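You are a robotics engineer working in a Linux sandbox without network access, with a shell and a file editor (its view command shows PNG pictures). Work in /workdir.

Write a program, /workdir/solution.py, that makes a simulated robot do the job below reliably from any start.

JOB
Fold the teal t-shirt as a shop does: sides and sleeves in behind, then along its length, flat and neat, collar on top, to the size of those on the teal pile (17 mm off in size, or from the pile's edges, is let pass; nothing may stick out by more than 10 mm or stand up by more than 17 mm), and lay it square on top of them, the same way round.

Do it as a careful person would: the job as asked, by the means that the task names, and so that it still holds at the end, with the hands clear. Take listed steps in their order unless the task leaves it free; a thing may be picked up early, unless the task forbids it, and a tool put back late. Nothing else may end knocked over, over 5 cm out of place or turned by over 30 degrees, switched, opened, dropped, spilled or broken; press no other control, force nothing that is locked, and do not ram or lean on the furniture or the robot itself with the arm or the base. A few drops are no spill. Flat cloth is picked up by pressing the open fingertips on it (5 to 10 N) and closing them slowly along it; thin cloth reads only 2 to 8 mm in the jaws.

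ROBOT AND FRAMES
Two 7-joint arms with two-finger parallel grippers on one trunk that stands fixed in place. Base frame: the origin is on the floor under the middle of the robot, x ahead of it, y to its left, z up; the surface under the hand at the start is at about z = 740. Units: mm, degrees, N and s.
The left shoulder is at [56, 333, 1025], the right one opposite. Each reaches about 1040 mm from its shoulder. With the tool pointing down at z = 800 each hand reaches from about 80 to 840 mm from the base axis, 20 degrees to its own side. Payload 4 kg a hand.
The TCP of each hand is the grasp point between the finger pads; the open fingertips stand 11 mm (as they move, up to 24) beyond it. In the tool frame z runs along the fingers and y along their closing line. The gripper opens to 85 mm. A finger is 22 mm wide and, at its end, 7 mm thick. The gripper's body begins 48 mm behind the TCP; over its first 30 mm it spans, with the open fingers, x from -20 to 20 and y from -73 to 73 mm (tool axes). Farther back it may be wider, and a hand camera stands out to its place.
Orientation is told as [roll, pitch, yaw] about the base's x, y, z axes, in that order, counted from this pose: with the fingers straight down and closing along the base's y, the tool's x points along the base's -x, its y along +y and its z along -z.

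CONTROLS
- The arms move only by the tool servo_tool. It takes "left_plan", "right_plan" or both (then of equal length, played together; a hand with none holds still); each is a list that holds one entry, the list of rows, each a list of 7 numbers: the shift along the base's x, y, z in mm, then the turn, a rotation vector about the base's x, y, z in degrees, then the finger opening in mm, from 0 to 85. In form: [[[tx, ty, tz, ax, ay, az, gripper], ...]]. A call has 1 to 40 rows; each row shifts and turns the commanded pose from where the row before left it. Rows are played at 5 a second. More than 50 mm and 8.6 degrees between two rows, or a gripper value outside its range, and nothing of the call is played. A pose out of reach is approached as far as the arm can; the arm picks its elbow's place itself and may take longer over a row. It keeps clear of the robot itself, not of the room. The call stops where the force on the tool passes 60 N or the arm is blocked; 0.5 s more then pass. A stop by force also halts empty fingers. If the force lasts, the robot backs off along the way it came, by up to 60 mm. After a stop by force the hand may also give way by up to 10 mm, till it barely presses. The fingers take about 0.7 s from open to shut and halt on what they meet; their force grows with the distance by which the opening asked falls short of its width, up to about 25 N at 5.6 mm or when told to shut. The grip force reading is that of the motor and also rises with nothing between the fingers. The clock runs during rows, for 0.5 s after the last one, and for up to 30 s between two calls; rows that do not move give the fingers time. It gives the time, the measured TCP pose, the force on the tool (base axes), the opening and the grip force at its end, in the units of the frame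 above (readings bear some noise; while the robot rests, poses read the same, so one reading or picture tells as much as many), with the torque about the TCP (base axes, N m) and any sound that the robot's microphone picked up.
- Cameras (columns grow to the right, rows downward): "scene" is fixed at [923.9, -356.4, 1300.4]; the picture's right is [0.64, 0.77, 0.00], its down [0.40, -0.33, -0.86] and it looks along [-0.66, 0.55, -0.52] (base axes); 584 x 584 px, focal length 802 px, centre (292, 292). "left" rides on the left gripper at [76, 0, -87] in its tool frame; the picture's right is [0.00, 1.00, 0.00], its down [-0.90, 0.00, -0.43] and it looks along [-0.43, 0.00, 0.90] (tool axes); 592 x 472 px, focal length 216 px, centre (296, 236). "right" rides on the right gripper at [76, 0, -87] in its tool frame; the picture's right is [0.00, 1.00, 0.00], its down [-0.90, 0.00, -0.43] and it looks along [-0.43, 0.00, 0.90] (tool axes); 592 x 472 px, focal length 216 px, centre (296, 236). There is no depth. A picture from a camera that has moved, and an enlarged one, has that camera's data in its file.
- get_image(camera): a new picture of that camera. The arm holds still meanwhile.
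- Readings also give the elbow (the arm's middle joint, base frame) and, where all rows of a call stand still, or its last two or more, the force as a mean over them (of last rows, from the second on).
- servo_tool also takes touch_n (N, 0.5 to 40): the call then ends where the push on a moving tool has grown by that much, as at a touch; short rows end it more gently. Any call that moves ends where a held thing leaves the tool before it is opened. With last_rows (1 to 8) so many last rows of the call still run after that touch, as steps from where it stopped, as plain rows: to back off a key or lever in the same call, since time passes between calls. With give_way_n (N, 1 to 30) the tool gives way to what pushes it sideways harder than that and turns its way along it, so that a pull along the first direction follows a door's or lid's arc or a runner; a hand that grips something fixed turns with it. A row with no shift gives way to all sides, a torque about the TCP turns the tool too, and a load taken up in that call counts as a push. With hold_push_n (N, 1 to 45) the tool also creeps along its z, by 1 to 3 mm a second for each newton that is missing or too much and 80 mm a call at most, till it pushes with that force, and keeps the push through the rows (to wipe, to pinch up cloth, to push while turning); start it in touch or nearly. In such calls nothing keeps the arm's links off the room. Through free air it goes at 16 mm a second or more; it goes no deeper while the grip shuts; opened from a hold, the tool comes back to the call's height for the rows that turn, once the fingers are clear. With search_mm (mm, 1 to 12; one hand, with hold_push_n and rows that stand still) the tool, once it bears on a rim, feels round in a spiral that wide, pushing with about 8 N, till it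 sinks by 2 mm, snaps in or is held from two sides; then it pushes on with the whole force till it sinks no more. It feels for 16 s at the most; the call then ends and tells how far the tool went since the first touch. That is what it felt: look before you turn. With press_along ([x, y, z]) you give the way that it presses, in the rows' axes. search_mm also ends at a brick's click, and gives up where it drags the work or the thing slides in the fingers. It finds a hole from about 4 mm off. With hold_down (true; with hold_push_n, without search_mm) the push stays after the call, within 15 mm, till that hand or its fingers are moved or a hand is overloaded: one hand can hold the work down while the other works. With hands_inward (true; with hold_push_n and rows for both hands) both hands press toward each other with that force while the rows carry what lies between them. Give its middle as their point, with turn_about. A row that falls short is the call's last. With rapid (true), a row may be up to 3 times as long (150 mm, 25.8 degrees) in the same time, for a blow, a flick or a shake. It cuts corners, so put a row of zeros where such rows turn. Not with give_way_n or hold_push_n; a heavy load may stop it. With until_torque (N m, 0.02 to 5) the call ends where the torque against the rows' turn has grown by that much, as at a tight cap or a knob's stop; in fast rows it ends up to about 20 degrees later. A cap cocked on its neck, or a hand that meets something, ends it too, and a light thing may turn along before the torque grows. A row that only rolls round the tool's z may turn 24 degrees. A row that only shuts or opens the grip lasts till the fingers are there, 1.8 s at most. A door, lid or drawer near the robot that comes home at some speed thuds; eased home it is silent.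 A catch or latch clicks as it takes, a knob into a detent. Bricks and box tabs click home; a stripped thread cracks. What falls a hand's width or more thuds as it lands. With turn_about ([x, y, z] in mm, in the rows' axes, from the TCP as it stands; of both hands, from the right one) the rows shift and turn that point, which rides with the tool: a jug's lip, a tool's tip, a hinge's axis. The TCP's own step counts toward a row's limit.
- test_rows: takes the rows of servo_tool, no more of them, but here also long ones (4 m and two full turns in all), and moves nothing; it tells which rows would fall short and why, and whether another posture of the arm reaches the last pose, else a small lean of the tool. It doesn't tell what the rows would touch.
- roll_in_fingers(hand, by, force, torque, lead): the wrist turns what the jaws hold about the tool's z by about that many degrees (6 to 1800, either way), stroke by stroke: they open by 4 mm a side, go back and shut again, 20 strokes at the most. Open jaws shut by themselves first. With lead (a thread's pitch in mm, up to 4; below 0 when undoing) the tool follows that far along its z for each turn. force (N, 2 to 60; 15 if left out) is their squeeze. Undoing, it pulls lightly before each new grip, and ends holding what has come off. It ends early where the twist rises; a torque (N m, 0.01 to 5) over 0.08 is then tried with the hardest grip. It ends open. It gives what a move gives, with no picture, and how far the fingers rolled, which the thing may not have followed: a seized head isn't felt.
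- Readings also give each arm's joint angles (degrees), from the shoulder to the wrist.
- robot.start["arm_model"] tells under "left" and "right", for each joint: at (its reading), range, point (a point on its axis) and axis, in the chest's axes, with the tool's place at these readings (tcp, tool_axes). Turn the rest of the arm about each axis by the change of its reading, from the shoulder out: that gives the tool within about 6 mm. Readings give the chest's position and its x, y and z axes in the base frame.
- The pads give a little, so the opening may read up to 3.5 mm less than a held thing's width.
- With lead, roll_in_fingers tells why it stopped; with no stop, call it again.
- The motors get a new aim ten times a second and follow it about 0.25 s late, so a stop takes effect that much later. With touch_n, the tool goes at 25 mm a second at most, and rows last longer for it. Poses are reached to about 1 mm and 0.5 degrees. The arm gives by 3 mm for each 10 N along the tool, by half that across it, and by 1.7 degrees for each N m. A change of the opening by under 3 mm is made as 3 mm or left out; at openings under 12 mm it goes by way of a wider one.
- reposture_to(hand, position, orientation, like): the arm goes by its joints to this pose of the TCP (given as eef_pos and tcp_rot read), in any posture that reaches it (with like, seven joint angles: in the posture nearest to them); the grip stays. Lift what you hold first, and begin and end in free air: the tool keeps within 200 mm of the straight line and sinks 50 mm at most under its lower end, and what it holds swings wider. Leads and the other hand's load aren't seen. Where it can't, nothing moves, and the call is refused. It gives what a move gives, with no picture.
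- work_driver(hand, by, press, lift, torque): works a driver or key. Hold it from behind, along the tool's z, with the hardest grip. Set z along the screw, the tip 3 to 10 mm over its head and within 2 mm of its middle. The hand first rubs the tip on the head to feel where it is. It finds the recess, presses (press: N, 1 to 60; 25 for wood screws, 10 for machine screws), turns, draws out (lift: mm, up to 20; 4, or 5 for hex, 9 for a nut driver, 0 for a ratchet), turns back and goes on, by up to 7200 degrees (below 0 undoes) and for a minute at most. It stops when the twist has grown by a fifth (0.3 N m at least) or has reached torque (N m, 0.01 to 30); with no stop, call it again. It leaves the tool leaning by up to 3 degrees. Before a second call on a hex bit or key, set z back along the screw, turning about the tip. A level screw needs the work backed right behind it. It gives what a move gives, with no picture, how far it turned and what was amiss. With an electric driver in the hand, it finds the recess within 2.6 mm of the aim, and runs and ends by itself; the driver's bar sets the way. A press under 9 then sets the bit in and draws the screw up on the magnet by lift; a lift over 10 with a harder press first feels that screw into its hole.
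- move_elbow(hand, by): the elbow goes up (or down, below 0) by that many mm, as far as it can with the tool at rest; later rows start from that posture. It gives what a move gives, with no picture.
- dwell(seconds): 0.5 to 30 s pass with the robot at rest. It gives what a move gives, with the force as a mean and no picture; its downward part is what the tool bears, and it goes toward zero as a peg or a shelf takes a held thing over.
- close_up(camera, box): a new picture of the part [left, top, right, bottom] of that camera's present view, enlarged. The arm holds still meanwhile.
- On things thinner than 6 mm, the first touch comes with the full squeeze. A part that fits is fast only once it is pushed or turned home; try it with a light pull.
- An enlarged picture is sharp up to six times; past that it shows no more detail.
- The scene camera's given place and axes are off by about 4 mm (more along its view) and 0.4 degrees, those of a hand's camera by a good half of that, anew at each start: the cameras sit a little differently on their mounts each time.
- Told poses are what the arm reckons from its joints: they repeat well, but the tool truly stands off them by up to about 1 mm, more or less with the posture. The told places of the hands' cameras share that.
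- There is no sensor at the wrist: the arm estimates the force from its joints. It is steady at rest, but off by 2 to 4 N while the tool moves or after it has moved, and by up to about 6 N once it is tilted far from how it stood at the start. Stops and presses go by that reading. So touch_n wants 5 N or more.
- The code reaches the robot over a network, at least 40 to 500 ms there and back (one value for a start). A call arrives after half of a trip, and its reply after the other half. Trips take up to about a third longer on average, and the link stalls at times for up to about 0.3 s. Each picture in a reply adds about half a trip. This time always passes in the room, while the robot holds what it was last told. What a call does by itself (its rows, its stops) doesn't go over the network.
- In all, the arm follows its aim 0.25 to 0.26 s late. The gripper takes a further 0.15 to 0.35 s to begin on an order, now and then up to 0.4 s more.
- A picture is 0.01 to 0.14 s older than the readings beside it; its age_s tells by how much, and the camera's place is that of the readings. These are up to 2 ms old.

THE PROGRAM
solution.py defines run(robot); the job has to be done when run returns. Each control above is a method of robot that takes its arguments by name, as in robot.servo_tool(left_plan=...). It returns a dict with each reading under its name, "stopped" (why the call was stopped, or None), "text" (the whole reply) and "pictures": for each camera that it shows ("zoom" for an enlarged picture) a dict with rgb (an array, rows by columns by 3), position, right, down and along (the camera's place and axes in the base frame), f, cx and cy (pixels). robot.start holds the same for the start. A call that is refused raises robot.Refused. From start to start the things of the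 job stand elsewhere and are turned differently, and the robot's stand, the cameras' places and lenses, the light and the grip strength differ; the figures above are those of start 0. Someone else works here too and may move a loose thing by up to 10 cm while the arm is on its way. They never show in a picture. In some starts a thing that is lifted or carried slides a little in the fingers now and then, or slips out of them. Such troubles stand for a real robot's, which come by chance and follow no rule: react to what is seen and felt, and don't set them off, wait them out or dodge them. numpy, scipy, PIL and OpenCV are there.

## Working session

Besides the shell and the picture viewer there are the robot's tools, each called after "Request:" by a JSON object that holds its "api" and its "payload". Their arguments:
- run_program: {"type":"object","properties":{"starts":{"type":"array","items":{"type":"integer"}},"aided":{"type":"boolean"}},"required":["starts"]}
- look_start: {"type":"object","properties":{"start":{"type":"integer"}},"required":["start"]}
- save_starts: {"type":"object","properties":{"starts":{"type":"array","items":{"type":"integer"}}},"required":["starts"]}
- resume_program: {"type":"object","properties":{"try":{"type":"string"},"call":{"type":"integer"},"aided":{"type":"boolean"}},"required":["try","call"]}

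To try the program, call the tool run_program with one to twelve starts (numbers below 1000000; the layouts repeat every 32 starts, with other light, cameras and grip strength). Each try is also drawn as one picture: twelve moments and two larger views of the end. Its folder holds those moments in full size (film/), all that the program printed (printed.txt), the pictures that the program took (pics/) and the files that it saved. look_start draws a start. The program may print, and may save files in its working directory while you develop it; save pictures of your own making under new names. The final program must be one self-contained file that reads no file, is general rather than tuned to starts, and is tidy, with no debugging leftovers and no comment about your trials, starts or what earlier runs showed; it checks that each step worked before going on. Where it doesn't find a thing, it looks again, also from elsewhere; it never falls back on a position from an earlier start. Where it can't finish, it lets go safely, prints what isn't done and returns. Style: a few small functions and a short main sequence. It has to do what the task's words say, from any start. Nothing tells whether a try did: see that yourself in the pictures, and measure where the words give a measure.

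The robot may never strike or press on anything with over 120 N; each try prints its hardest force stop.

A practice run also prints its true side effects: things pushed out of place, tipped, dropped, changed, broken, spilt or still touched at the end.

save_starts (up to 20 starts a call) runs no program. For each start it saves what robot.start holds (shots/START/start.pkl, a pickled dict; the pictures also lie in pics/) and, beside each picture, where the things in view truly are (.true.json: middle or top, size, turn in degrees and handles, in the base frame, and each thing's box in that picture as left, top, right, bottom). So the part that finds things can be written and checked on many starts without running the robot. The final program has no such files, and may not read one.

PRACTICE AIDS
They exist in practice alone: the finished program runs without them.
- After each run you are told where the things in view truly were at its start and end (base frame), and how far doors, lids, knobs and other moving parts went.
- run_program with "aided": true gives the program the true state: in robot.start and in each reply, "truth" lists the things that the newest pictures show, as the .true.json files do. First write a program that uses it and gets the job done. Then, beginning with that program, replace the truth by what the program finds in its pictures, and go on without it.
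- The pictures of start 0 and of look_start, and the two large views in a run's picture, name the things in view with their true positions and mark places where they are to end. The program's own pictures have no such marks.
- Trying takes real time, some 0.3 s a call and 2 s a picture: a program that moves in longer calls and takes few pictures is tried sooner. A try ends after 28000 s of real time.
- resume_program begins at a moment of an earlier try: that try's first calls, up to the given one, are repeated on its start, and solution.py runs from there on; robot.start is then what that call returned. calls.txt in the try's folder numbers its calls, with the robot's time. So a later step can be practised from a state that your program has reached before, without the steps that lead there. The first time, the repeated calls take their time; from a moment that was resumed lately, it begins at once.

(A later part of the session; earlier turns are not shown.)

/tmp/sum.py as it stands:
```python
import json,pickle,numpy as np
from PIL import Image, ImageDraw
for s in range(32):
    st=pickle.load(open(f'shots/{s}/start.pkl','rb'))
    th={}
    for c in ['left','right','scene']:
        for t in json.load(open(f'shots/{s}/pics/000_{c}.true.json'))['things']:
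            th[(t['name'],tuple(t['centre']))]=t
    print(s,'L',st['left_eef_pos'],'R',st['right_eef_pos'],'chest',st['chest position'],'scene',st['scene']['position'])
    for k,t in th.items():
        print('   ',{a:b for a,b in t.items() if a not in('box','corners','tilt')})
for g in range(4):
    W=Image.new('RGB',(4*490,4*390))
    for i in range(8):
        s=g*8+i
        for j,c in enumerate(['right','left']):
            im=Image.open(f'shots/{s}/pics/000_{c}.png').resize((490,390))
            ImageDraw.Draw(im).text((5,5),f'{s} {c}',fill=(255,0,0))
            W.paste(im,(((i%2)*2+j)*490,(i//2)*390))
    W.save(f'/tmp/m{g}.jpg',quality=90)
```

```bash
cd /workdir; sed -i "s/st\['scene'\]/st['pictures']['scene']/" /tmp/sum.py; python3 /tmp/sum.py
```

```text
0 L [443.1, 314.7, 1060.9] R [436.5, -144.7, 1054.0] chest [0.1, -0.2, 1024.9] scene [ 923.9 -356.4 1300.4]
    {'name': 'teal t-shirt', 'centre': [637.0, 127.0, 764.0], 'top_z': 808.0, 'own_corners': [[630.0, 157.0, 741.0], [618.0, 135.0, 741.0], [659.0, 77.0, 741.0], [557.0, 145.0, 747.0]], 'lies_open': 0.23, 'neck': [698.0, 126.0, 750.0]}
    {'name': 'folded teal t-shirt', 'centre': [614.0, -264.0, 792.0], 'size': [189.0, 229.0, 21.0], 'yaw': -116.0, 'foot_top_z': [782.0, 802.0]}
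    {'name': 'folded teal t-shirt', 'centre': [619.0, -258.0, 771.0], 'size': [189.0, 229.0, 21.0], 'yaw': -115.0, 'foot_top_z': [758.0, 783.0]}
    {'name': 'folded teal t-shirt', 'centre': [611.0, -261.0, 750.0], 'size': [189.0, 229.0, 21.0], 'yaw': -118.0, 'foot_top_z': [738.0, 762.0]}
1 L [469.5, 273.6, 1042.9] R [537.6, -77.8, 1006.0] chest [0.0, -0.1, 1024.7] scene [  66.6  362.2 1479.5]
    {'name': 'teal t-shirt', 'centre': [527.0, 79.0, 764.0], 'top_z': 808.0, 'own_corners': [[521.0, 109.0, 741.0], [508.0, 88.0, 741.0], [546.0, 28.0, 741.0], [447.0, 100.0, 747.0]], 'lies_open': 0.24, 'neck': [587.0, 75.0, 750.0]}
    {'name': 'folded teal t-shirt', 'centre': [504.0, -266.0, 792.0], 'size': [189.0, 229.0, 21.0], 'yaw': -105.0, 'foot_top_z': [782.0, 802.0]}
    {'name': 'folded teal t-shirt', 'centre': [510.0, -267.0, 771.0], 'size': [189.0, 229.0, 21.0], 'yaw': -103.0, 'foot_top_z': [758.0, 783.0]}
    {'name': 'folded teal t-shirt', 'centre': [503.0, -270.0, 750.0], 'size': [189.0, 229.0, 21.0], 'yaw': -106.0, 'foot_top_z': [738.0, 762.0]}
2 L [490.9, 231.9, 995.8] R [508.6, -190.6, 1031.3] chest [0.1, 0.2, 1025.0] scene [-161.1  448.7 1693. ]
    {'name': 'teal t-shirt', 'centre': [536.0, 100.0, 764.0], 'top_z': 808.0, 'own_corners': [[535.0, 131.0, 741.0], [519.0, 111.0, 741.0], [550.0, 48.0, 741.0], [460.0, 131.0, 747.0]], 'lies_open': 0.23, 'neck': [596.0, 89.0, 750.0]}
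    {'name': 'folded teal t-shirt', 'centre': [489.0, -298.0, 792.0], 'size': [189.0, 229.0, 21.0], 'yaw': -80.0, 'foot_top_z': [782.0, 802.0]}
    {'name': 'folded teal t-shirt', 'centre': [495.0, -287.0, 771.0], 'size': [189.0, 229.0, 21.0], 'yaw': -79.0, 'foot_top_z': [758.0, 783.0]}
    {'name': 'folded teal t-shirt', 'centre': [491.0, -294.0, 750.0], 'size': [189.0, 229.0, 21.0], 'yaw': -81.0, 'foot_top_z': [738.0, 762.0]}
3 L [450.6, -89.7, 1077.6] R [420.6, -454.6, 1081.8] chest [0.0, -0.1, 1024.7] scene [ 887.4 -398.6 1488. ]
    {'name': 'teal t-shirt', 'centre': [541.0, -419.0, 764.0], 'top_z': 808.0, 'own_corners': [[564.0, -399.0, 741.0], [539.0, -399.0, 741.0], [509.0, -463.0, 741.0], [517.0, -341.0, 747.0]], 'lies_open': 0.23, 'neck': [570.0, -473.0, 750.0]}
    {'name': 'folded teal t-shirt', 'centre': [285.0, -692.0, 792.0], 'size': [189.0, 229.0, 21.0], 'yaw': -166.0, 'foot_top_z': [782.0, 802.0]}
    {'name': 'folded teal t-shirt', 'centre': [292.0, -692.0, 771.0], 'size': [189.0, 229.0, 21.0], 'yaw': -165.0, 'foot_top_z': [758.0, 783.0]}
    {'name': 'folded teal t-shirt', 'centre': [284.0, -688.0, 750.0], 'size': [189.0, 229.0, 21.0], 'yaw': -168.0, 'foot_top_z': [738.0, 762.0]}
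4 L [440.5, 319.2, 1067.0] R [532.5, -106.9, 1000.7] chest [0.1, 0.1, 1024.9] scene [ -49.   421.5 1441.6]
    {'name': 'teal t-shirt', 'centre': [407.0, 77.0, 764.0], 'top_z': 808.0, 'own_corners': [[395.0, 106.0, 741.0], [386.0, 82.0, 741.0], [436.0, 32.0, 741.0], [324.0, 82.0, 747.0]], 'lies_open': 0.24, 'neck': [467.0, 86.0, 750.0]}
    {'name': 'folded teal t-shirt', 'centre': [464.0, -221.0, 792.0], 'size': [189.0, 229.0, 21.0], 'yaw': -67.0, 'foot_top_z': [782.0, 802.0]}
    {'name': 'folded teal t-shirt', 'centre': [467.0, -219.0, 771.0], 'size': [189.0, 229.0, 21.0], 'yaw': -65.0, 'foot_top_z': [758.0, 783.0]}
    {'name': 'folded teal t-shirt', 'centre': [465.0, -224.0, 750.0], 'size': [189.0, 229.0, 21.0], 'yaw': -68.0, 'foot_top_z': [738.0, 762.0]}
5 L [375.9, -2.6, 1055.4] R [479.3, -404.5, 1057.9] chest [0.1, -0.2, 1024.9] scene [ 754.8 -503.1 1464.8]
    {'name': 'teal t-shirt', 'centre': [527.0, -171.0, 764.0], 'top_z': 808.0, 'own_corners': [[512.0, -144.0, 741.0], [506.0, -168.0, 741.0], [561.0, -213.0, 741.0], [444.0, -176.0, 747.0]], 'lies_open': 0.23, 'neck': [585.0, -155.0, 750.0]}
    {'name': 'folded teal t-shirt', 'centre': [552.0, -578.0, 792.0], 'size': [189.0, 229.0, 21.0], 'yaw': -70.0, 'foot_top_z': [782.0, 802.0]}
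    {'name': 'folded teal t-shirt', 'centre': [555.0, -573.0, 771.0], 'size': [189.0, 229.0, 21.0], 'yaw': -69.0, 'foot_top_z': [758.0, 783.0]}
    {'name': 'folded teal t-shirt', 'centre': [553.0, -579.0, 750.0], 'size': [189.0, 229.0, 21.0], 'yaw': -71.0, 'foot_top_z': [738.0, 762.0]}
6 L [524.7, 142.6, 1030.4] R [413.7, -199.9, 1093.4] chest [0.0, -0.1, 1024.9] scene [ 857.8 -292.8 1443.1]
    {'name': 'teal t-shirt', 'centre': [541.0, -62.0, 764.0], 'top_z': 808.0, 'own_corners': [[544.0, -32.0, 741.0], [525.0, -49.0, 741.0], [546.0, -116.0, 741.0], [470.0, -20.0, 747.0]], 'lies_open': 0.23, 'neck': [598.0, -83.0, 750.0]}
    {'name': 'folded teal t-shirt', 'centre': [678.0, -358.0, 792.0], 'size': [189.0, 229.0, 21.0], 'yaw': -110.0, 'foot_top_z': [782.0, 802.0]}
    {'name': 'folded teal t-shirt', 'centre': [683.0, -356.0, 771.0], 'size': [189.0, 229.0, 21.0], 'yaw': -109.0, 'foot_top_z': [758.0, 783.0]}
7 L [536.5, 420.4, 1052.8] R [436.4, -144.8, 1082.3] chest [0.1, -0.1, 1024.9] scene [ 855.9 -237.3 1499.1]
    {'name': 'teal t-shirt', 'centre': [618.0, 137.0, 764.0], 'top_z': 808.0, 'own_corners': [[610.0, 167.0, 741.0], [598.0, 145.0, 741.0], [641.0, 89.0, 741.0], [536.0, 152.0, 747.0]], 'lies_open': 0.23, 'neck': [678.0, 138.0, 750.0]}
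    {'name': 'folded teal t-shirt', 'centre': [566.0, -316.0, 792.0], 'size': [189.0, 229.0, 21.0], 'yaw': -106.0, 'foot_top_z': [782.0, 802.0]}
    {'name': 'folded teal t-shirt', 'centre': [571.0, -317.0, 771.0], 'size': [189.0, 229.0, 21.0], 'yaw': -105.0, 'foot_top_z': [758.0, 783.0]}
    {'name': 'folded teal t-shirt', 'centre': [564.0, -319.0, 750.0], 'size': [189.0, 229.0, 21.0], 'yaw': -108.0, 'foot_top_z': [738.0, 762.0]}
8 L [410.1, 207.7, 1078.3] R [499.1, -216.1, 1049.4] chest [0.1, -0.0, 1024.9] scene [ 954.5  474.6 1799.6]
    {'name': 'teal t-shirt', 'centre': [631.0, -62.0, 764.0], 'top_z': 808.0, 'own_corners': [[619.0, -33.0, 741.0], [611.0, -57.0, 741.0], [662.0, -106.0, 741.0], [548.0, -59.0, 747.0]], 'lies_open': 0.23, 'neck': [691.0, -52.0, 750.0]}
    {'name': 'folded teal t-shirt', 'centre': [592.0, -384.0, 792.0], 'size': [189.0, 229.0, 21.0], 'yaw': -95.0, 'foot_top_z': [782.0, 802.0]}
    {'name': 'folded teal t-shirt', 'centre': [598.0, -382.0, 771.0], 'size': [189.0, 229.0, 21.0], 'yaw': -94.0, 'foot_top_z': [758.0, 783.0]}
    {'name': 'folded teal t-shirt', 'centre': [592.0, -390.0, 750.0], 'size': [189.0, 229.0, 21.0], 'yaw': -97.0, 'foot_top_z': [738.0, 762.0]}
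9 L [502.5, 207.5, 1048.7] R [502.1, -208.8, 1026.7] chest [0.1, 0.3, 1024.9] scene [ 865.1   65.1 1473.2]
    {'name': 'teal t-shirt', 'centre': [480.0, 50.0, 764.0], 'top_z': 808.0, 'own_corners': [[476.0, 80.0, 741.0], [462.0, 59.0, 741.0], [499.0, -1.0, 741.0], [401.0, 73.0, 747.0]], 'lies_open': 0.23, 'neck': [541.0, 44.0, 750.0]}
    {'name': 'folded teal t-shirt', 'centre': [544.0, -399.0, 792.0], 'size': [189.0, 229.0, 21.0], 'yaw': -85.0, 'foot_top_z': [782.0, 802.0]}
    {'name': 'folded teal t-shirt', 'centre': [551.0, -389.0, 771.0], 'size': [189.0, 229.0, 21.0], 'yaw': -83.0, 'foot_top_z': [758.0, 783.0]}
    {'name': 'folded teal t-shirt', 'centre': [547.0, -398.0, 750.0], 'size': [189.0, 229.0, 21.0], 'yaw': -86.0, 'foot_top_z': [738.0, 762.0]}
10 L [514.5, 357.3, 1024.7] R [442.0, -126.7, 1042.1] chest [-0.0, -0.1, 1024.8] scene [ 885.  -185.9 1489.3]
    {'name': 'teal t-shirt', 'centre': [616.0, 77.0, 764.0], 'top_z': 808.0, 'own_corners': [[607.0, 106.0, 741.0], [596.0, 83.0, 741.0], [641.0, 28.0, 741.0], [534.0, 89.0, 747.0]], 'lies_open': 0.23, 'neck': [676.0, 79.0, 750.0]}
    {'name': 'folded teal t-shirt', 'centre': [642.0, -292.0, 792.0], 'size': [189.0, 229.0, 21.0], 'yaw': -59.0, 'foot_top_z': [782.0, 802.0]}
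    {'name': 'folded teal t-shirt', 'centre': [643.0, -290.0, 771.0], 'size': [189.0, 229.0, 21.0], 'yaw': -58.0, 'foot_top_z': [758.0, 783.0]}
    {'name': 'folded teal t-shirt', 'centre': [642.0, -298.0, 750.0], 'size': [189.0, 229.0, 21.0], 'yaw': -61.0, 'foot_top_z': [738.0, 762.0]}
11 L [518.2, 260.8, 1006.6] R [503.9, -202.9, 1016.2] chest [-0.1, -0.1, 1025.0] scene [ 756.9  517.  1372.8]
    {'name': 'teal t-shirt', 'centre': [610.0, -33.0, 764.0], 'top_z': 808.0, 'own_corners': [[598.0, -4.0, 741.0], [589.0, -28.0, 741.0], [639.0, -79.0, 741.0], [527.0, -27.0, 747.0]], 'lies_open': 0.24, 'neck': [670.0, -25.0, 750.0]}
    {'name': 'folded teal t-shirt', 'centre': [631.0, -308.0, 792.0], 'size': [189.0, 229.0, 21.0], 'yaw': -109.0, 'foot_top_z': [782.0, 802.0]}
    {'name': 'folded teal t-shirt', 'centre': [636.0, -307.0, 771.0], 'size': [189.0, 229.0, 21.0], 'yaw': -108.0, 'foot_top_z': [758.0, 783.0]}
    {'name': 'folded teal t-shirt', 'centre': [629.0, -309.0, 750.0], 'size': [189.0, 229.0, 21.0], 'yaw': -110.0, 'foot_top_z': [738.0, 762.0]}
12 L [376.1, 14.7, 1059.0] R [434.7, -489.4, 1087.5] chest [-0.1, 0.2, 1024.7] scene [  85.6 -758.5 1376.8]
    {'name': 'teal t-shirt', 'centre': [501.0, -271.0, 764.0], 'top_z': 808.0, 'own_corners': [[498.0, -241.0, 741.0], [483.0, -261.0, 741.0], [517.0, -323.0, 741.0], [423.0, -244.0, 747.0]], 'lies_open': 0.24, 'neck': [561.0, -280.0, 750.0]}
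    {'name': 'folded teal t-shirt', 'centre': [561.0, -654.0, 792.0], 'size': [189.0, 229.0, 21.0], 'yaw': -59.0, 'foot_top_z': [782.0, 802.0]}
    {'name': 'folded teal t-shirt', 'centre': [562.0, -651.0, 771.0], 'size': [189.0, 229.0, 21.0], 'yaw': -58.0, 'foot_top_z': [758.0, 783.0]}
    {'name': 'folded teal t-shirt', 'centre': [561.0, -660.0, 750.0], 'size': [189.0, 229.0, 21.0], 'yaw': -61.0, 'foot_top_z': [738.0, 762.0]}
13 L [498.9, 214.6, 1024.5] R [504.6, -202.4, 1037.2] chest [0.1, -0.2, 1024.6] scene [ 769.2  323.6 1443.3]
    {'name': 'teal t-shirt', 'centre': [537.0, -34.0, 764.0], 'top_z': 808.0, 'own_corners': [[531.0, -4.0, 741.0], [518.0, -26.0, 741.0], [559.0, -84.0, 741.0], [457.0, -15.0, 747.0]], 'lies_open': 0.23, 'neck': [598.0, -36.0, 750.0]}
    {'name': 'folded teal t-shirt', 'centre': [498.0, -289.0, 792.0], 'size': [189.0, 229.0, 21.0], 'yaw': -89.0, 'foot_top_z': [782.0, 802.0]}
    {'name': 'folded teal t-shirt', 'centre': [505.0, -283.0, 771.0], 'size': [189.0, 229.0, 21.0], 'yaw': -88.0, 'foot_top_z': [758.0, 783.0]}
    {'name': 'folded teal t-shirt', 'centre': [498.0, -291.0, 750.0], 'size': [189.0, 229.0, 21.0], 'yaw': -91.0, 'foot_top_z': [738.0, 762.0]}
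14 L [481.4, 252.5, 1035.5] R [482.1, -251.3, 997.1] chest [-0.1, -0.2, 1024.7] scene [ 720.3 -407.2 1459.1]
    {'name': 'teal t-shirt', 'centre': [549.0, -19.0, 764.0], 'top_z': 808.0, 'own_corners': [[553.0, 11.0, 741.0], [534.0, -5.0, 741.0], [553.0, -74.0, 741.0], [480.0, 25.0, 747.0]], 'lies_open': 0.23, 'neck': [606.0, -41.0, 750.0]}
    {'name': 'folded teal t-shirt', 'centre': [581.0, -392.0, 792.0], 'size': [189.0, 229.0, 21.0], 'yaw': -94.0, 'foot_top_z': [782.0, 802.0]}
    {'name': 'folded teal t-shirt', 'centre': [586.0, -390.0, 771.0], 'size': [189.0, 229.0, 21.0], 'yaw': -92.0, 'foot_top_z': [758.0, 783.0]}
    {'name': 'folded teal t-shirt', 'centre': [580.0, -398.0, 750.0], 'size': [189.0, 229.0, 21.0], 'yaw': -95.0, 'foot_top_z': [738.0, 762.0]}
15 L [518.8, 328.8, 1006.3] R [441.0, -131.2, 1065.2] chest [-0.0, 0.2, 1024.8] scene [  15.5  422.3 1443.7]
    {'name': 'teal t-shirt', 'centre': [556.0, 79.0, 764.0], 'top_z': 808.0, 'own_corners': [[561.0, 109.0, 741.0], [541.0, 93.0, 741.0], [557.0, 24.0, 741.0], [488.0, 126.0, 747.0]], 'lies_open': 0.23, 'neck': [611.0, 54.0, 750.0]}
    {'name': 'folded teal t-shirt', 'centre': [575.0, -151.0, 792.0], 'size': [189.0, 229.0, 21.0], 'yaw': -104.0, 'foot_top_z': [782.0, 802.0]}
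    {'name': 'folded teal t-shirt', 'centre': [581.0, -153.0, 771.0], 'size': [189.0, 229.0, 21.0], 'yaw': -103.0, 'foot_top_z': [758.0, 783.0]}
    {'name': 'folded teal t-shirt', 'centre': [574.0, -156.0, 750.0], 'size': [189.0, 229.0, 21.0], 'yaw': -106.0, 'foot_top_z': [738.0, 762.0]}
16 L [464.5, 282.7, 1080.6] R [436.7, -142.9, 1052.3] chest [0.1, 0.2, 1024.9] scene [ 776.1 -278.5 1444. ]
    {'name': 'teal t-shirt', 'centre': [523.0, 24.0, 764.0], 'top_z': 808.0, 'own_corners': [[504.0, 48.0, 741.0], [502.0, 23.0, 741.0], [564.0, -12.0, 741.0], [442.0, 5.0, 747.0]], 'lies_open': 0.24, 'neck': [578.0, 49.0, 750.0]}
    {'name': 'folded teal t-shirt', 'centre': [491.0, -246.0, 792.0], 'size': [189.0, 229.0, 21.0], 'yaw': -61.0, 'foot_top_z': [782.0, 802.0]}
    {'name': 'folded teal t-shirt', 'centre': [492.0, -244.0, 771.0], 'size': [189.0, 229.0, 21.0], 'yaw': -60.0, 'foot_top_z': [758.0, 783.0]}
    {'name': 'folded teal t-shirt', 'centre': [491.0, -252.0, 750.0], 'size': [189.0, 229.0, 21.0], 'yaw': -63.0, 'foot_top_z': [738.0, 762.0]}
17 L [495.5, 223.4, 1011.1] R [435.4, -147.1, 1066.0] chest [0.0, 0.2, 1024.8] scene [ 779.  -108.8 1465.8]
    {'name': 'teal t-shirt', 'centre': [422.0, -47.0, 764.0], 'top_z': 808.0, 'own_corners': [[421.0, -16.0, 741.0], [405.0, -36.0, 741.0], [436.0, -99.0, 741.0], [346.0, -16.0, 747.0]], 'lies_open': 0.23, 'neck': [482.0, -58.0, 750.0]}
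    {'name': 'folded teal t-shirt', 'centre': [388.0, -338.0, 792.0], 'size': [189.0, 229.0, 21.0], 'yaw': -100.0, 'foot_top_z': [782.0, 802.0]}
    {'name': 'folded teal t-shirt', 'centre': [394.0, -341.0, 771.0], 'size': [189.0, 229.0, 21.0], 'yaw': -98.0, 'foot_top_z': [758.0, 783.0]}
    {'name': 'folded teal t-shirt', 'centre': [387.0, -346.0, 750.0], 'size': [189.0, 229.0, 21.0], 'yaw': -101.0, 'foot_top_z': [738.0, 762.0]}
18 L [376.2, -9.2, 1041.2] R [455.8, -499.8, 1034.8] chest [0.1, -0.1, 1024.8] scene [  -1.8 -664.7 1334.6]
    {'name': 'teal t-shirt', 'centre': [573.0, -210.0, 764.0], 'top_z': 808.0, 'own_corners': [[561.0, -181.0, 741.0], [552.0, -205.0, 741.0], [603.0, -255.0, 741.0], [490.0, -205.0, 747.0]], 'lies_open': 0.23, 'neck': [633.0, -201.0, 750.0]}
    {'name': 'folded teal t-shirt', 'centre': [635.0, -624.0, 792.0], 'size': [189.0, 229.0, 21.0], 'yaw': -89.0, 'foot_top_z': [782.0, 802.0]}
    {'name': 'folded teal t-shirt', 'centre': [642.0, -617.0, 771.0], 'size': [189.0, 229.0, 21.0], 'yaw': -88.0, 'foot_top_z': [758.0, 783.0]}
    {'name': 'folded teal t-shirt', 'centre': [635.0, -626.0, 750.0], 'size': [189.0, 229.0, 21.0], 'yaw': -90.0, 'foot_top_z': [738.0, 762.0]}
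19 L [434.3, 327.4, 1098.0] R [524.4, -143.1, 1014.3] chest [-0.0, -0.0, 1024.8] scene [ 913.1  439.8 1477.5]
    {'name': 'teal t-shirt', 'centre': [655.0, 86.0, 764.0], 'top_z': 808.0, 'own_corners': [[660.0, 116.0, 741.0], [640.0, 100.0, 741.0], [656.0, 31.0, 741.0], [588.0, 133.0, 747.0]], 'lies_open': 0.23, 'neck': [710.0, 61.0, 750.0]}
    {'name': 'folded teal t-shirt', 'centre': [683.0, -206.0, 792.0], 'size': [189.0, 229.0, 21.0], 'yaw': -77.0, 'foot_top_z': [782.0, 802.0]}
    {'name': 'folded teal t-shirt', 'centre': [689.0, -196.0, 771.0], 'size': [189.0, 229.0, 21.0], 'yaw': -76.0, 'foot_top_z': [758.0, 783.0]}
    {'name': 'folded teal t-shirt', 'centre': [685.0, -203.0, 750.0], 'size': [189.0, 229.0, 21.0], 'yaw': -79.0, 'foot_top_z': [738.0, 762.0]}
20 L [494.7, 225.3, 1009.0] R [495.3, -222.9, 1060.5] chest [0.0, 0.1, 1024.7] scene [ 946.7  -23.4 1501.4]
    {'name': 'teal t-shirt', 'centre': [621.0, -18.0, 764.0], 'top_z': 808.0, 'own_corners': [[604.0, 7.0, 741.0], [601.0, -18.0, 741.0], [661.0, -55.0, 741.0], [540.0, -33.0, 747.0]], 'lies_open': 0.24, 'neck': [678.0, 5.0, 750.0]}
    {'name': 'folded teal t-shirt', 'centre': [613.0, -262.0, 792.0], 'size': [189.0, 229.0, 21.0], 'yaw': -58.0, 'foot_top_z': [782.0, 802.0]}
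    {'name': 'folded teal t-shirt', 'centre': [614.0, -259.0, 771.0], 'size': [189.0, 229.0, 21.0], 'yaw': -57.0, 'foot_top_z': [758.0, 783.0]}
    {'name': 'folded teal t-shirt', 'centre': [613.0, -268.0, 750.0], 'size': [189.0, 229.0, 21.0], 'yaw': -59.0, 'foot_top_z': [738.0, 762.0]}
21 L [506.1, 198.9, 1009.1] R [434.9, -149.3, 1063.6] chest [0.1, -0.0, 1024.8] scene [ 274.4  624.7 1273.4]
    {'name': 'teal t-shirt', 'centre': [447.0, 56.0, 764.0], 'top_z': 808.0, 'own_corners': [[444.0, 86.0, 741.0], [429.0, 66.0, 741.0], [463.0, 4.0, 741.0], [369.0, 82.0, 747.0]], 'lies_open': 0.23, 'neck': [507.0, 48.0, 750.0]}
    {'name': 'folded teal t-shirt', 'centre': [527.0, -271.0, 792.0], 'size': [189.0, 229.0, 21.0], 'yaw': -121.0, 'foot_top_z': [782.0, 802.0]}
    {'name': 'folded teal t-shirt', 'centre': [532.0, -266.0, 771.0], 'size': [189.0, 229.0, 21.0], 'yaw': -120.0, 'foot_top_z': [758.0, 783.0]}
    {'name': 'folded teal t-shirt', 'centre': [524.0, -269.0, 750.0], 'size': [189.0, 229.0, 21.0], 'yaw': -123.0, 'foot_top_z': [738.0, 762.0]}
22 L [419.9, 188.9, 1068.3] R [439.2, -138.3, 1057.2] chest [0.3, -0.0, 1025.0] scene [ 818.7  -25.6 1468.5]
    {'name': 'teal t-shirt', 'centre': [482.0, -40.0, 764.0], 'top_z': 808.0, 'own_corners': [[470.0, -11.0, 741.0], [461.0, -35.0, 741.0], [511.0, -85.0, 741.0], [399.0, -35.0, 747.0]], 'lies_open': 0.23, 'neck': [542.0, -32.0, 750.0]}
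    {'name': 'folded teal t-shirt', 'centre': [618.0, -333.0, 792.0], 'size': [189.0, 229.0, 21.0], 'yaw': -94.0, 'foot_top_z': [782.0, 802.0]}
    {'name': 'folded teal t-shirt', 'centre': [624.0, -331.0, 771.0], 'size': [189.0, 229.0, 21.0], 'yaw': -93.0, 'foot_top_z': [758.0, 783.0]}
    {'name': 'folded teal t-shirt', 'centre': [618.0, -338.0, 750.0], 'size': [189.0, 229.0, 21.0], 'yaw': -96.0, 'foot_top_z': [738.0, 762.0]}
23 L [425.2, 175.9, 1062.3] R [515.6, -171.4, 1024.1] chest [-0.1, -0.0, 1024.9] scene [ 791.4  222.9 1485.2]
    {'name': 'teal t-shirt', 'centre': [553.0, 33.0, 764.0], 'top_z': 808.0, 'own_corners': [[534.0, 57.0, 741.0], [532.0, 32.0, 741.0], [594.0, -3.0, 741.0], [472.0, 14.0, 747.0]], 'lies_open': 0.24, 'neck': [608.0, 57.0, 750.0]}
    {'name': 'folded teal t-shirt', 'centre': [612.0, -216.0, 792.0], 'size': [189.0, 229.0, 21.0], 'yaw': -75.0, 'foot_top_z': [782.0, 802.0]}
    {'name': 'folded teal t-shirt', 'centre': [617.0, -207.0, 771.0], 'size': [189.0, 229.0, 21.0], 'yaw': -74.0, 'foot_top_z': [758.0, 783.0]}
    {'name': 'folded teal t-shirt', 'centre': [613.0, -213.0, 750.0], 'size': [189.0, 229.0, 21.0], 'yaw': -76.0, 'foot_top_z': [738.0, 762.0]}
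24 L [510.8, 185.5, 1012.3] R [514.5, -174.6, 1040.3] chest [0.2, -0.1, 1024.8] scene [ 779.7  315.8 1443.3]
    {'name': 'teal t-shirt', 'centre': [592.0, 35.0, 764.0], 'top_z': 808.0, 'own_corners': [[588.0, 65.0, 741.0], [574.0, 44.0, 741.0], [610.0, -17.0, 741.0], [514.0, 60.0, 747.0]], 'lies_open': 0.23, 'neck': [652.0, 28.0, 750.0]}
    {'name': 'folded teal t-shirt', 'centre': [548.0, -321.0, 792.0], 'size': [189.0, 229.0, 21.0], 'yaw': -109.0, 'foot_top_z': [782.0, 802.0]}
    {'name': 'folded teal t-shirt', 'centre': [553.0, -320.0, 771.0], 'size': [189.0, 229.0, 21.0], 'yaw': -108.0, 'foot_top_z': [758.0, 783.0]}
    {'name': 'folded teal t-shirt', 'centre': [546.0, -323.0, 750.0], 'size': [189.0, 229.0, 21.0], 'yaw': -110.0, 'foot_top_z': [738.0, 762.0]}
25 L [430.7, 160.9, 1076.6] R [423.6, -179.7, 1072.5] chest [0.2, 0.1, 1024.8] scene [ 763.8 -171.5 1464.6]
    {'name': 'teal t-shirt', 'centre': [492.0, 0.0, 764.0], 'top_z': 808.0, 'own_corners': [[482.0, 29.0, 741.0], [472.0, 5.0, 741.0], [521.0, -46.0, 741.0], [410.0, 6.0, 747.0]], 'lies_open': 0.23, 'neck': [553.0, 8.0, 750.0]}
    {'name': 'folded teal t-shirt', 'centre': [574.0, -372.0, 792.0], 'size': [189.0, 229.0, 21.0], 'yaw': -114.0, 'foot_top_z': [782.0, 802.0]}
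    {'name': 'folded teal t-shirt', 'centre': [579.0, -367.0, 771.0], 'size': [189.0, 229.0, 21.0], 'yaw': -113.0, 'foot_top_z': [758.0, 783.0]}
    {'name': 'folded teal t-shirt', 'centre': [571.0, -369.0, 750.0], 'size': [189.0, 229.0, 21.0], 'yaw': -116.0, 'foot_top_z': [738.0, 762.0]}
26 L [493.7, 226.7, 1020.5] R [444.1, -120.3, 1075.7] chest [-0.3, 0.1, 1024.7] scene [ 828.1  404.9 1437.8]
    {'name': 'teal t-shirt', 'centre': [626.0, 41.0, 764.0], 'top_z': 808.0, 'own_corners': [[629.0, 71.0, 741.0], [610.0, 54.0, 741.0], [631.0, -13.0, 741.0], [555.0, 83.0, 747.0]], 'lies_open': 0.24, 'neck': [683.0, 20.0, 750.0]}
    {'name': 'folded teal t-shirt', 'centre': [719.0, -265.0, 792.0], 'size': [189.0, 229.0, 21.0], 'yaw': -67.0, 'foot_top_z': [782.0, 802.0]}
    {'name': 'folded teal t-shirt', 'centre': [722.0, -262.0, 771.0], 'size': [189.0, 229.0, 21.0], 'yaw': -66.0, 'foot_top_z': [758.0, 783.0]}
    {'name': 'folded teal t-shirt', 'centre': [720.0, -268.0, 750.0], 'size': [189.0, 229.0, 21.0], 'yaw': -69.0, 'foot_top_z': [738.0, 762.0]}
27 L [468.4, 416.8, 1009.0] R [376.4, -10.8, 1002.1] chest [0.0, -0.0, 1024.8] scene [ 649.8  523.2 1488.1]
    {'name': 'teal t-shirt', 'centre': [472.0, 214.0, 764.0], 'top_z': 808.0, 'own_corners': [[460.0, 243.0, 741.0], [451.0, 219.0, 741.0], [501.0, 169.0, 741.0], [389.0, 219.0, 747.0]], 'lies_open': 0.23, 'neck': [532.0, 223.0, 750.0]}
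    {'name': 'folded teal t-shirt', 'centre': [483.0, -152.0, 792.0], 'size': [189.0, 229.0, 21.0], 'yaw': -91.0, 'foot_top_z': [782.0, 802.0]}
    {'name': 'folded teal t-shirt', 'centre': [490.0, -147.0, 771.0], 'size': [189.0, 229.0, 21.0], 'yaw': -90.0, 'foot_top_z': [758.0, 783.0]}
    {'name': 'folded teal t-shirt', 'centre': [483.0, -155.0, 750.0], 'size': [189.0, 229.0, 21.0], 'yaw': -93.0, 'foot_top_z': [738.0, 762.0]}
28 L [531.8, 331.2, 1001.7] R [453.2, -78.3, 1056.5] chest [0.2, 0.2, 1025.1] scene [ 891.3  457.  1370.5]
    {'name': 'teal t-shirt', 'centre': [559.0, 70.0, 764.0], 'top_z': 808.0, 'own_corners': [[546.0, 97.0, 741.0], [539.0, 73.0, 741.0], [592.0, 26.0, 741.0], [477.0, 69.0, 747.0]], 'lies_open': 0.23, 'neck': [618.0, 82.0, 750.0]}
    {'name': 'folded teal t-shirt', 'centre': [609.0, -181.0, 792.0], 'size': [189.0, 229.0, 21.0], 'yaw': -123.0, 'foot_top_z': [782.0, 802.0]}
    {'name': 'folded teal t-shirt', 'centre': [614.0, -176.0, 771.0], 'size': [189.0, 229.0, 21.0], 'yaw': -122.0, 'foot_top_z': [758.0, 783.0]}
    {'name': 'folded teal t-shirt', 'centre': [606.0, -179.0, 750.0], 'size': [189.0, 229.0, 21.0], 'yaw': -125.0, 'foot_top_z': [738.0, 762.0]}
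29 L [475.7, 263.3, 999.3] R [445.8, -112.4, 1101.6] chest [0.0, 0.1, 1024.9] scene [ 843.3  511.7 1396.9]
    {'name': 'teal t-shirt', 'centre': [633.0, 77.0, 764.0], 'top_z': 808.0, 'own_corners': [[635.0, 107.0, 741.0], [617.0, 90.0, 741.0], [642.0, 23.0, 741.0], [560.0, 115.0, 747.0]], 'lies_open': 0.23, 'neck': [691.0, 60.0, 750.0]}
    {'name': 'folded teal t-shirt', 'centre': [650.0, -250.0, 792.0], 'size': [189.0, 229.0, 21.0], 'yaw': -101.0, 'foot_top_z': [782.0, 802.0]}
    {'name': 'folded teal t-shirt', 'centre': [655.0, -254.0, 771.0], 'size': [189.0, 229.0, 21.0], 'yaw': -100.0, 'foot_top_z': [758.0, 783.0]}
    {'name': 'folded teal t-shirt', 'centre': [648.0, -257.0, 750.0], 'size': [189.0, 229.0, 21.0], 'yaw': -103.0, 'foot_top_z': [738.0, 762.0]}
30 L [465.3, 280.5, 1038.4] R [533.7, -101.8, 1023.1] chest [0.1, 0.1, 1024.8] scene [ 718.1  390.9 1481. ]
    {'name': 'teal t-shirt', 'centre': [588.0, 146.0, 764.0], 'top_z': 808.0, 'own_corners': [[587.0, 177.0, 741.0], [571.0, 158.0, 741.0], [600.0, 93.0, 741.0], [513.0, 179.0, 747.0]], 'lies_open': 0.23, 'neck': [647.0, 134.0, 750.0]}
    {'name': 'folded teal t-shirt', 'centre': [644.0, -268.0, 792.0], 'size': [189.0, 229.0, 21.0], 'yaw': -93.0, 'foot_top_z': [782.0, 802.0]}
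    {'name': 'folded teal t-shirt', 'centre': [650.0, -265.0, 771.0], 'size': [189.0, 229.0, 21.0], 'yaw': -92.0, 'foot_top_z': [758.0, 783.0]}
    {'name': 'folded teal t-shirt', 'centre': [644.0, -273.0, 750.0], 'size': [189.0, 229.0, 21.0], 'yaw': -94.0, 'foot_top_z': [738.0, 762.0]}
31 L [474.5, 264.8, 1070.1] R [531.9, -111.2, 1010.5] chest [0.3, 0.0, 1024.7] scene [ 881.4   80.6 1480.1]
    {'name': 'teal t-shirt', 'centre': [581.0, 58.0, 764.0], 'top_z': 808.0, 'own_corners': [[585.0, 88.0, 741.0], [566.0, 72.0, 741.0], [585.0, 3.0, 741.0], [512.0, 102.0, 747.0]], 'lies_open': 0.23, 'neck': [638.0, 35.0, 750.0]}
    {'name': 'folded teal t-shirt', 'centre': [642.0, -273.0, 792.0], 'size': [189.0, 229.0, 21.0], 'yaw': -117.0, 'foot_top_z': [782.0, 802.0]}
    {'name': 'folded teal t-shirt', 'centre': [647.0, -267.0, 771.0], 'size': [189.0, 229.0, 21.0], 'yaw': -116.0, 'foot_top_z': [758.0, 783.0]}
    {'name': 'folded teal t-shirt', 'centre': [639.0, -270.0, 750.0], 'size': [189.0, 229.0, 21.0], 'yaw': -119.0, 'foot_top_z': [738.0, 762.0]}
```

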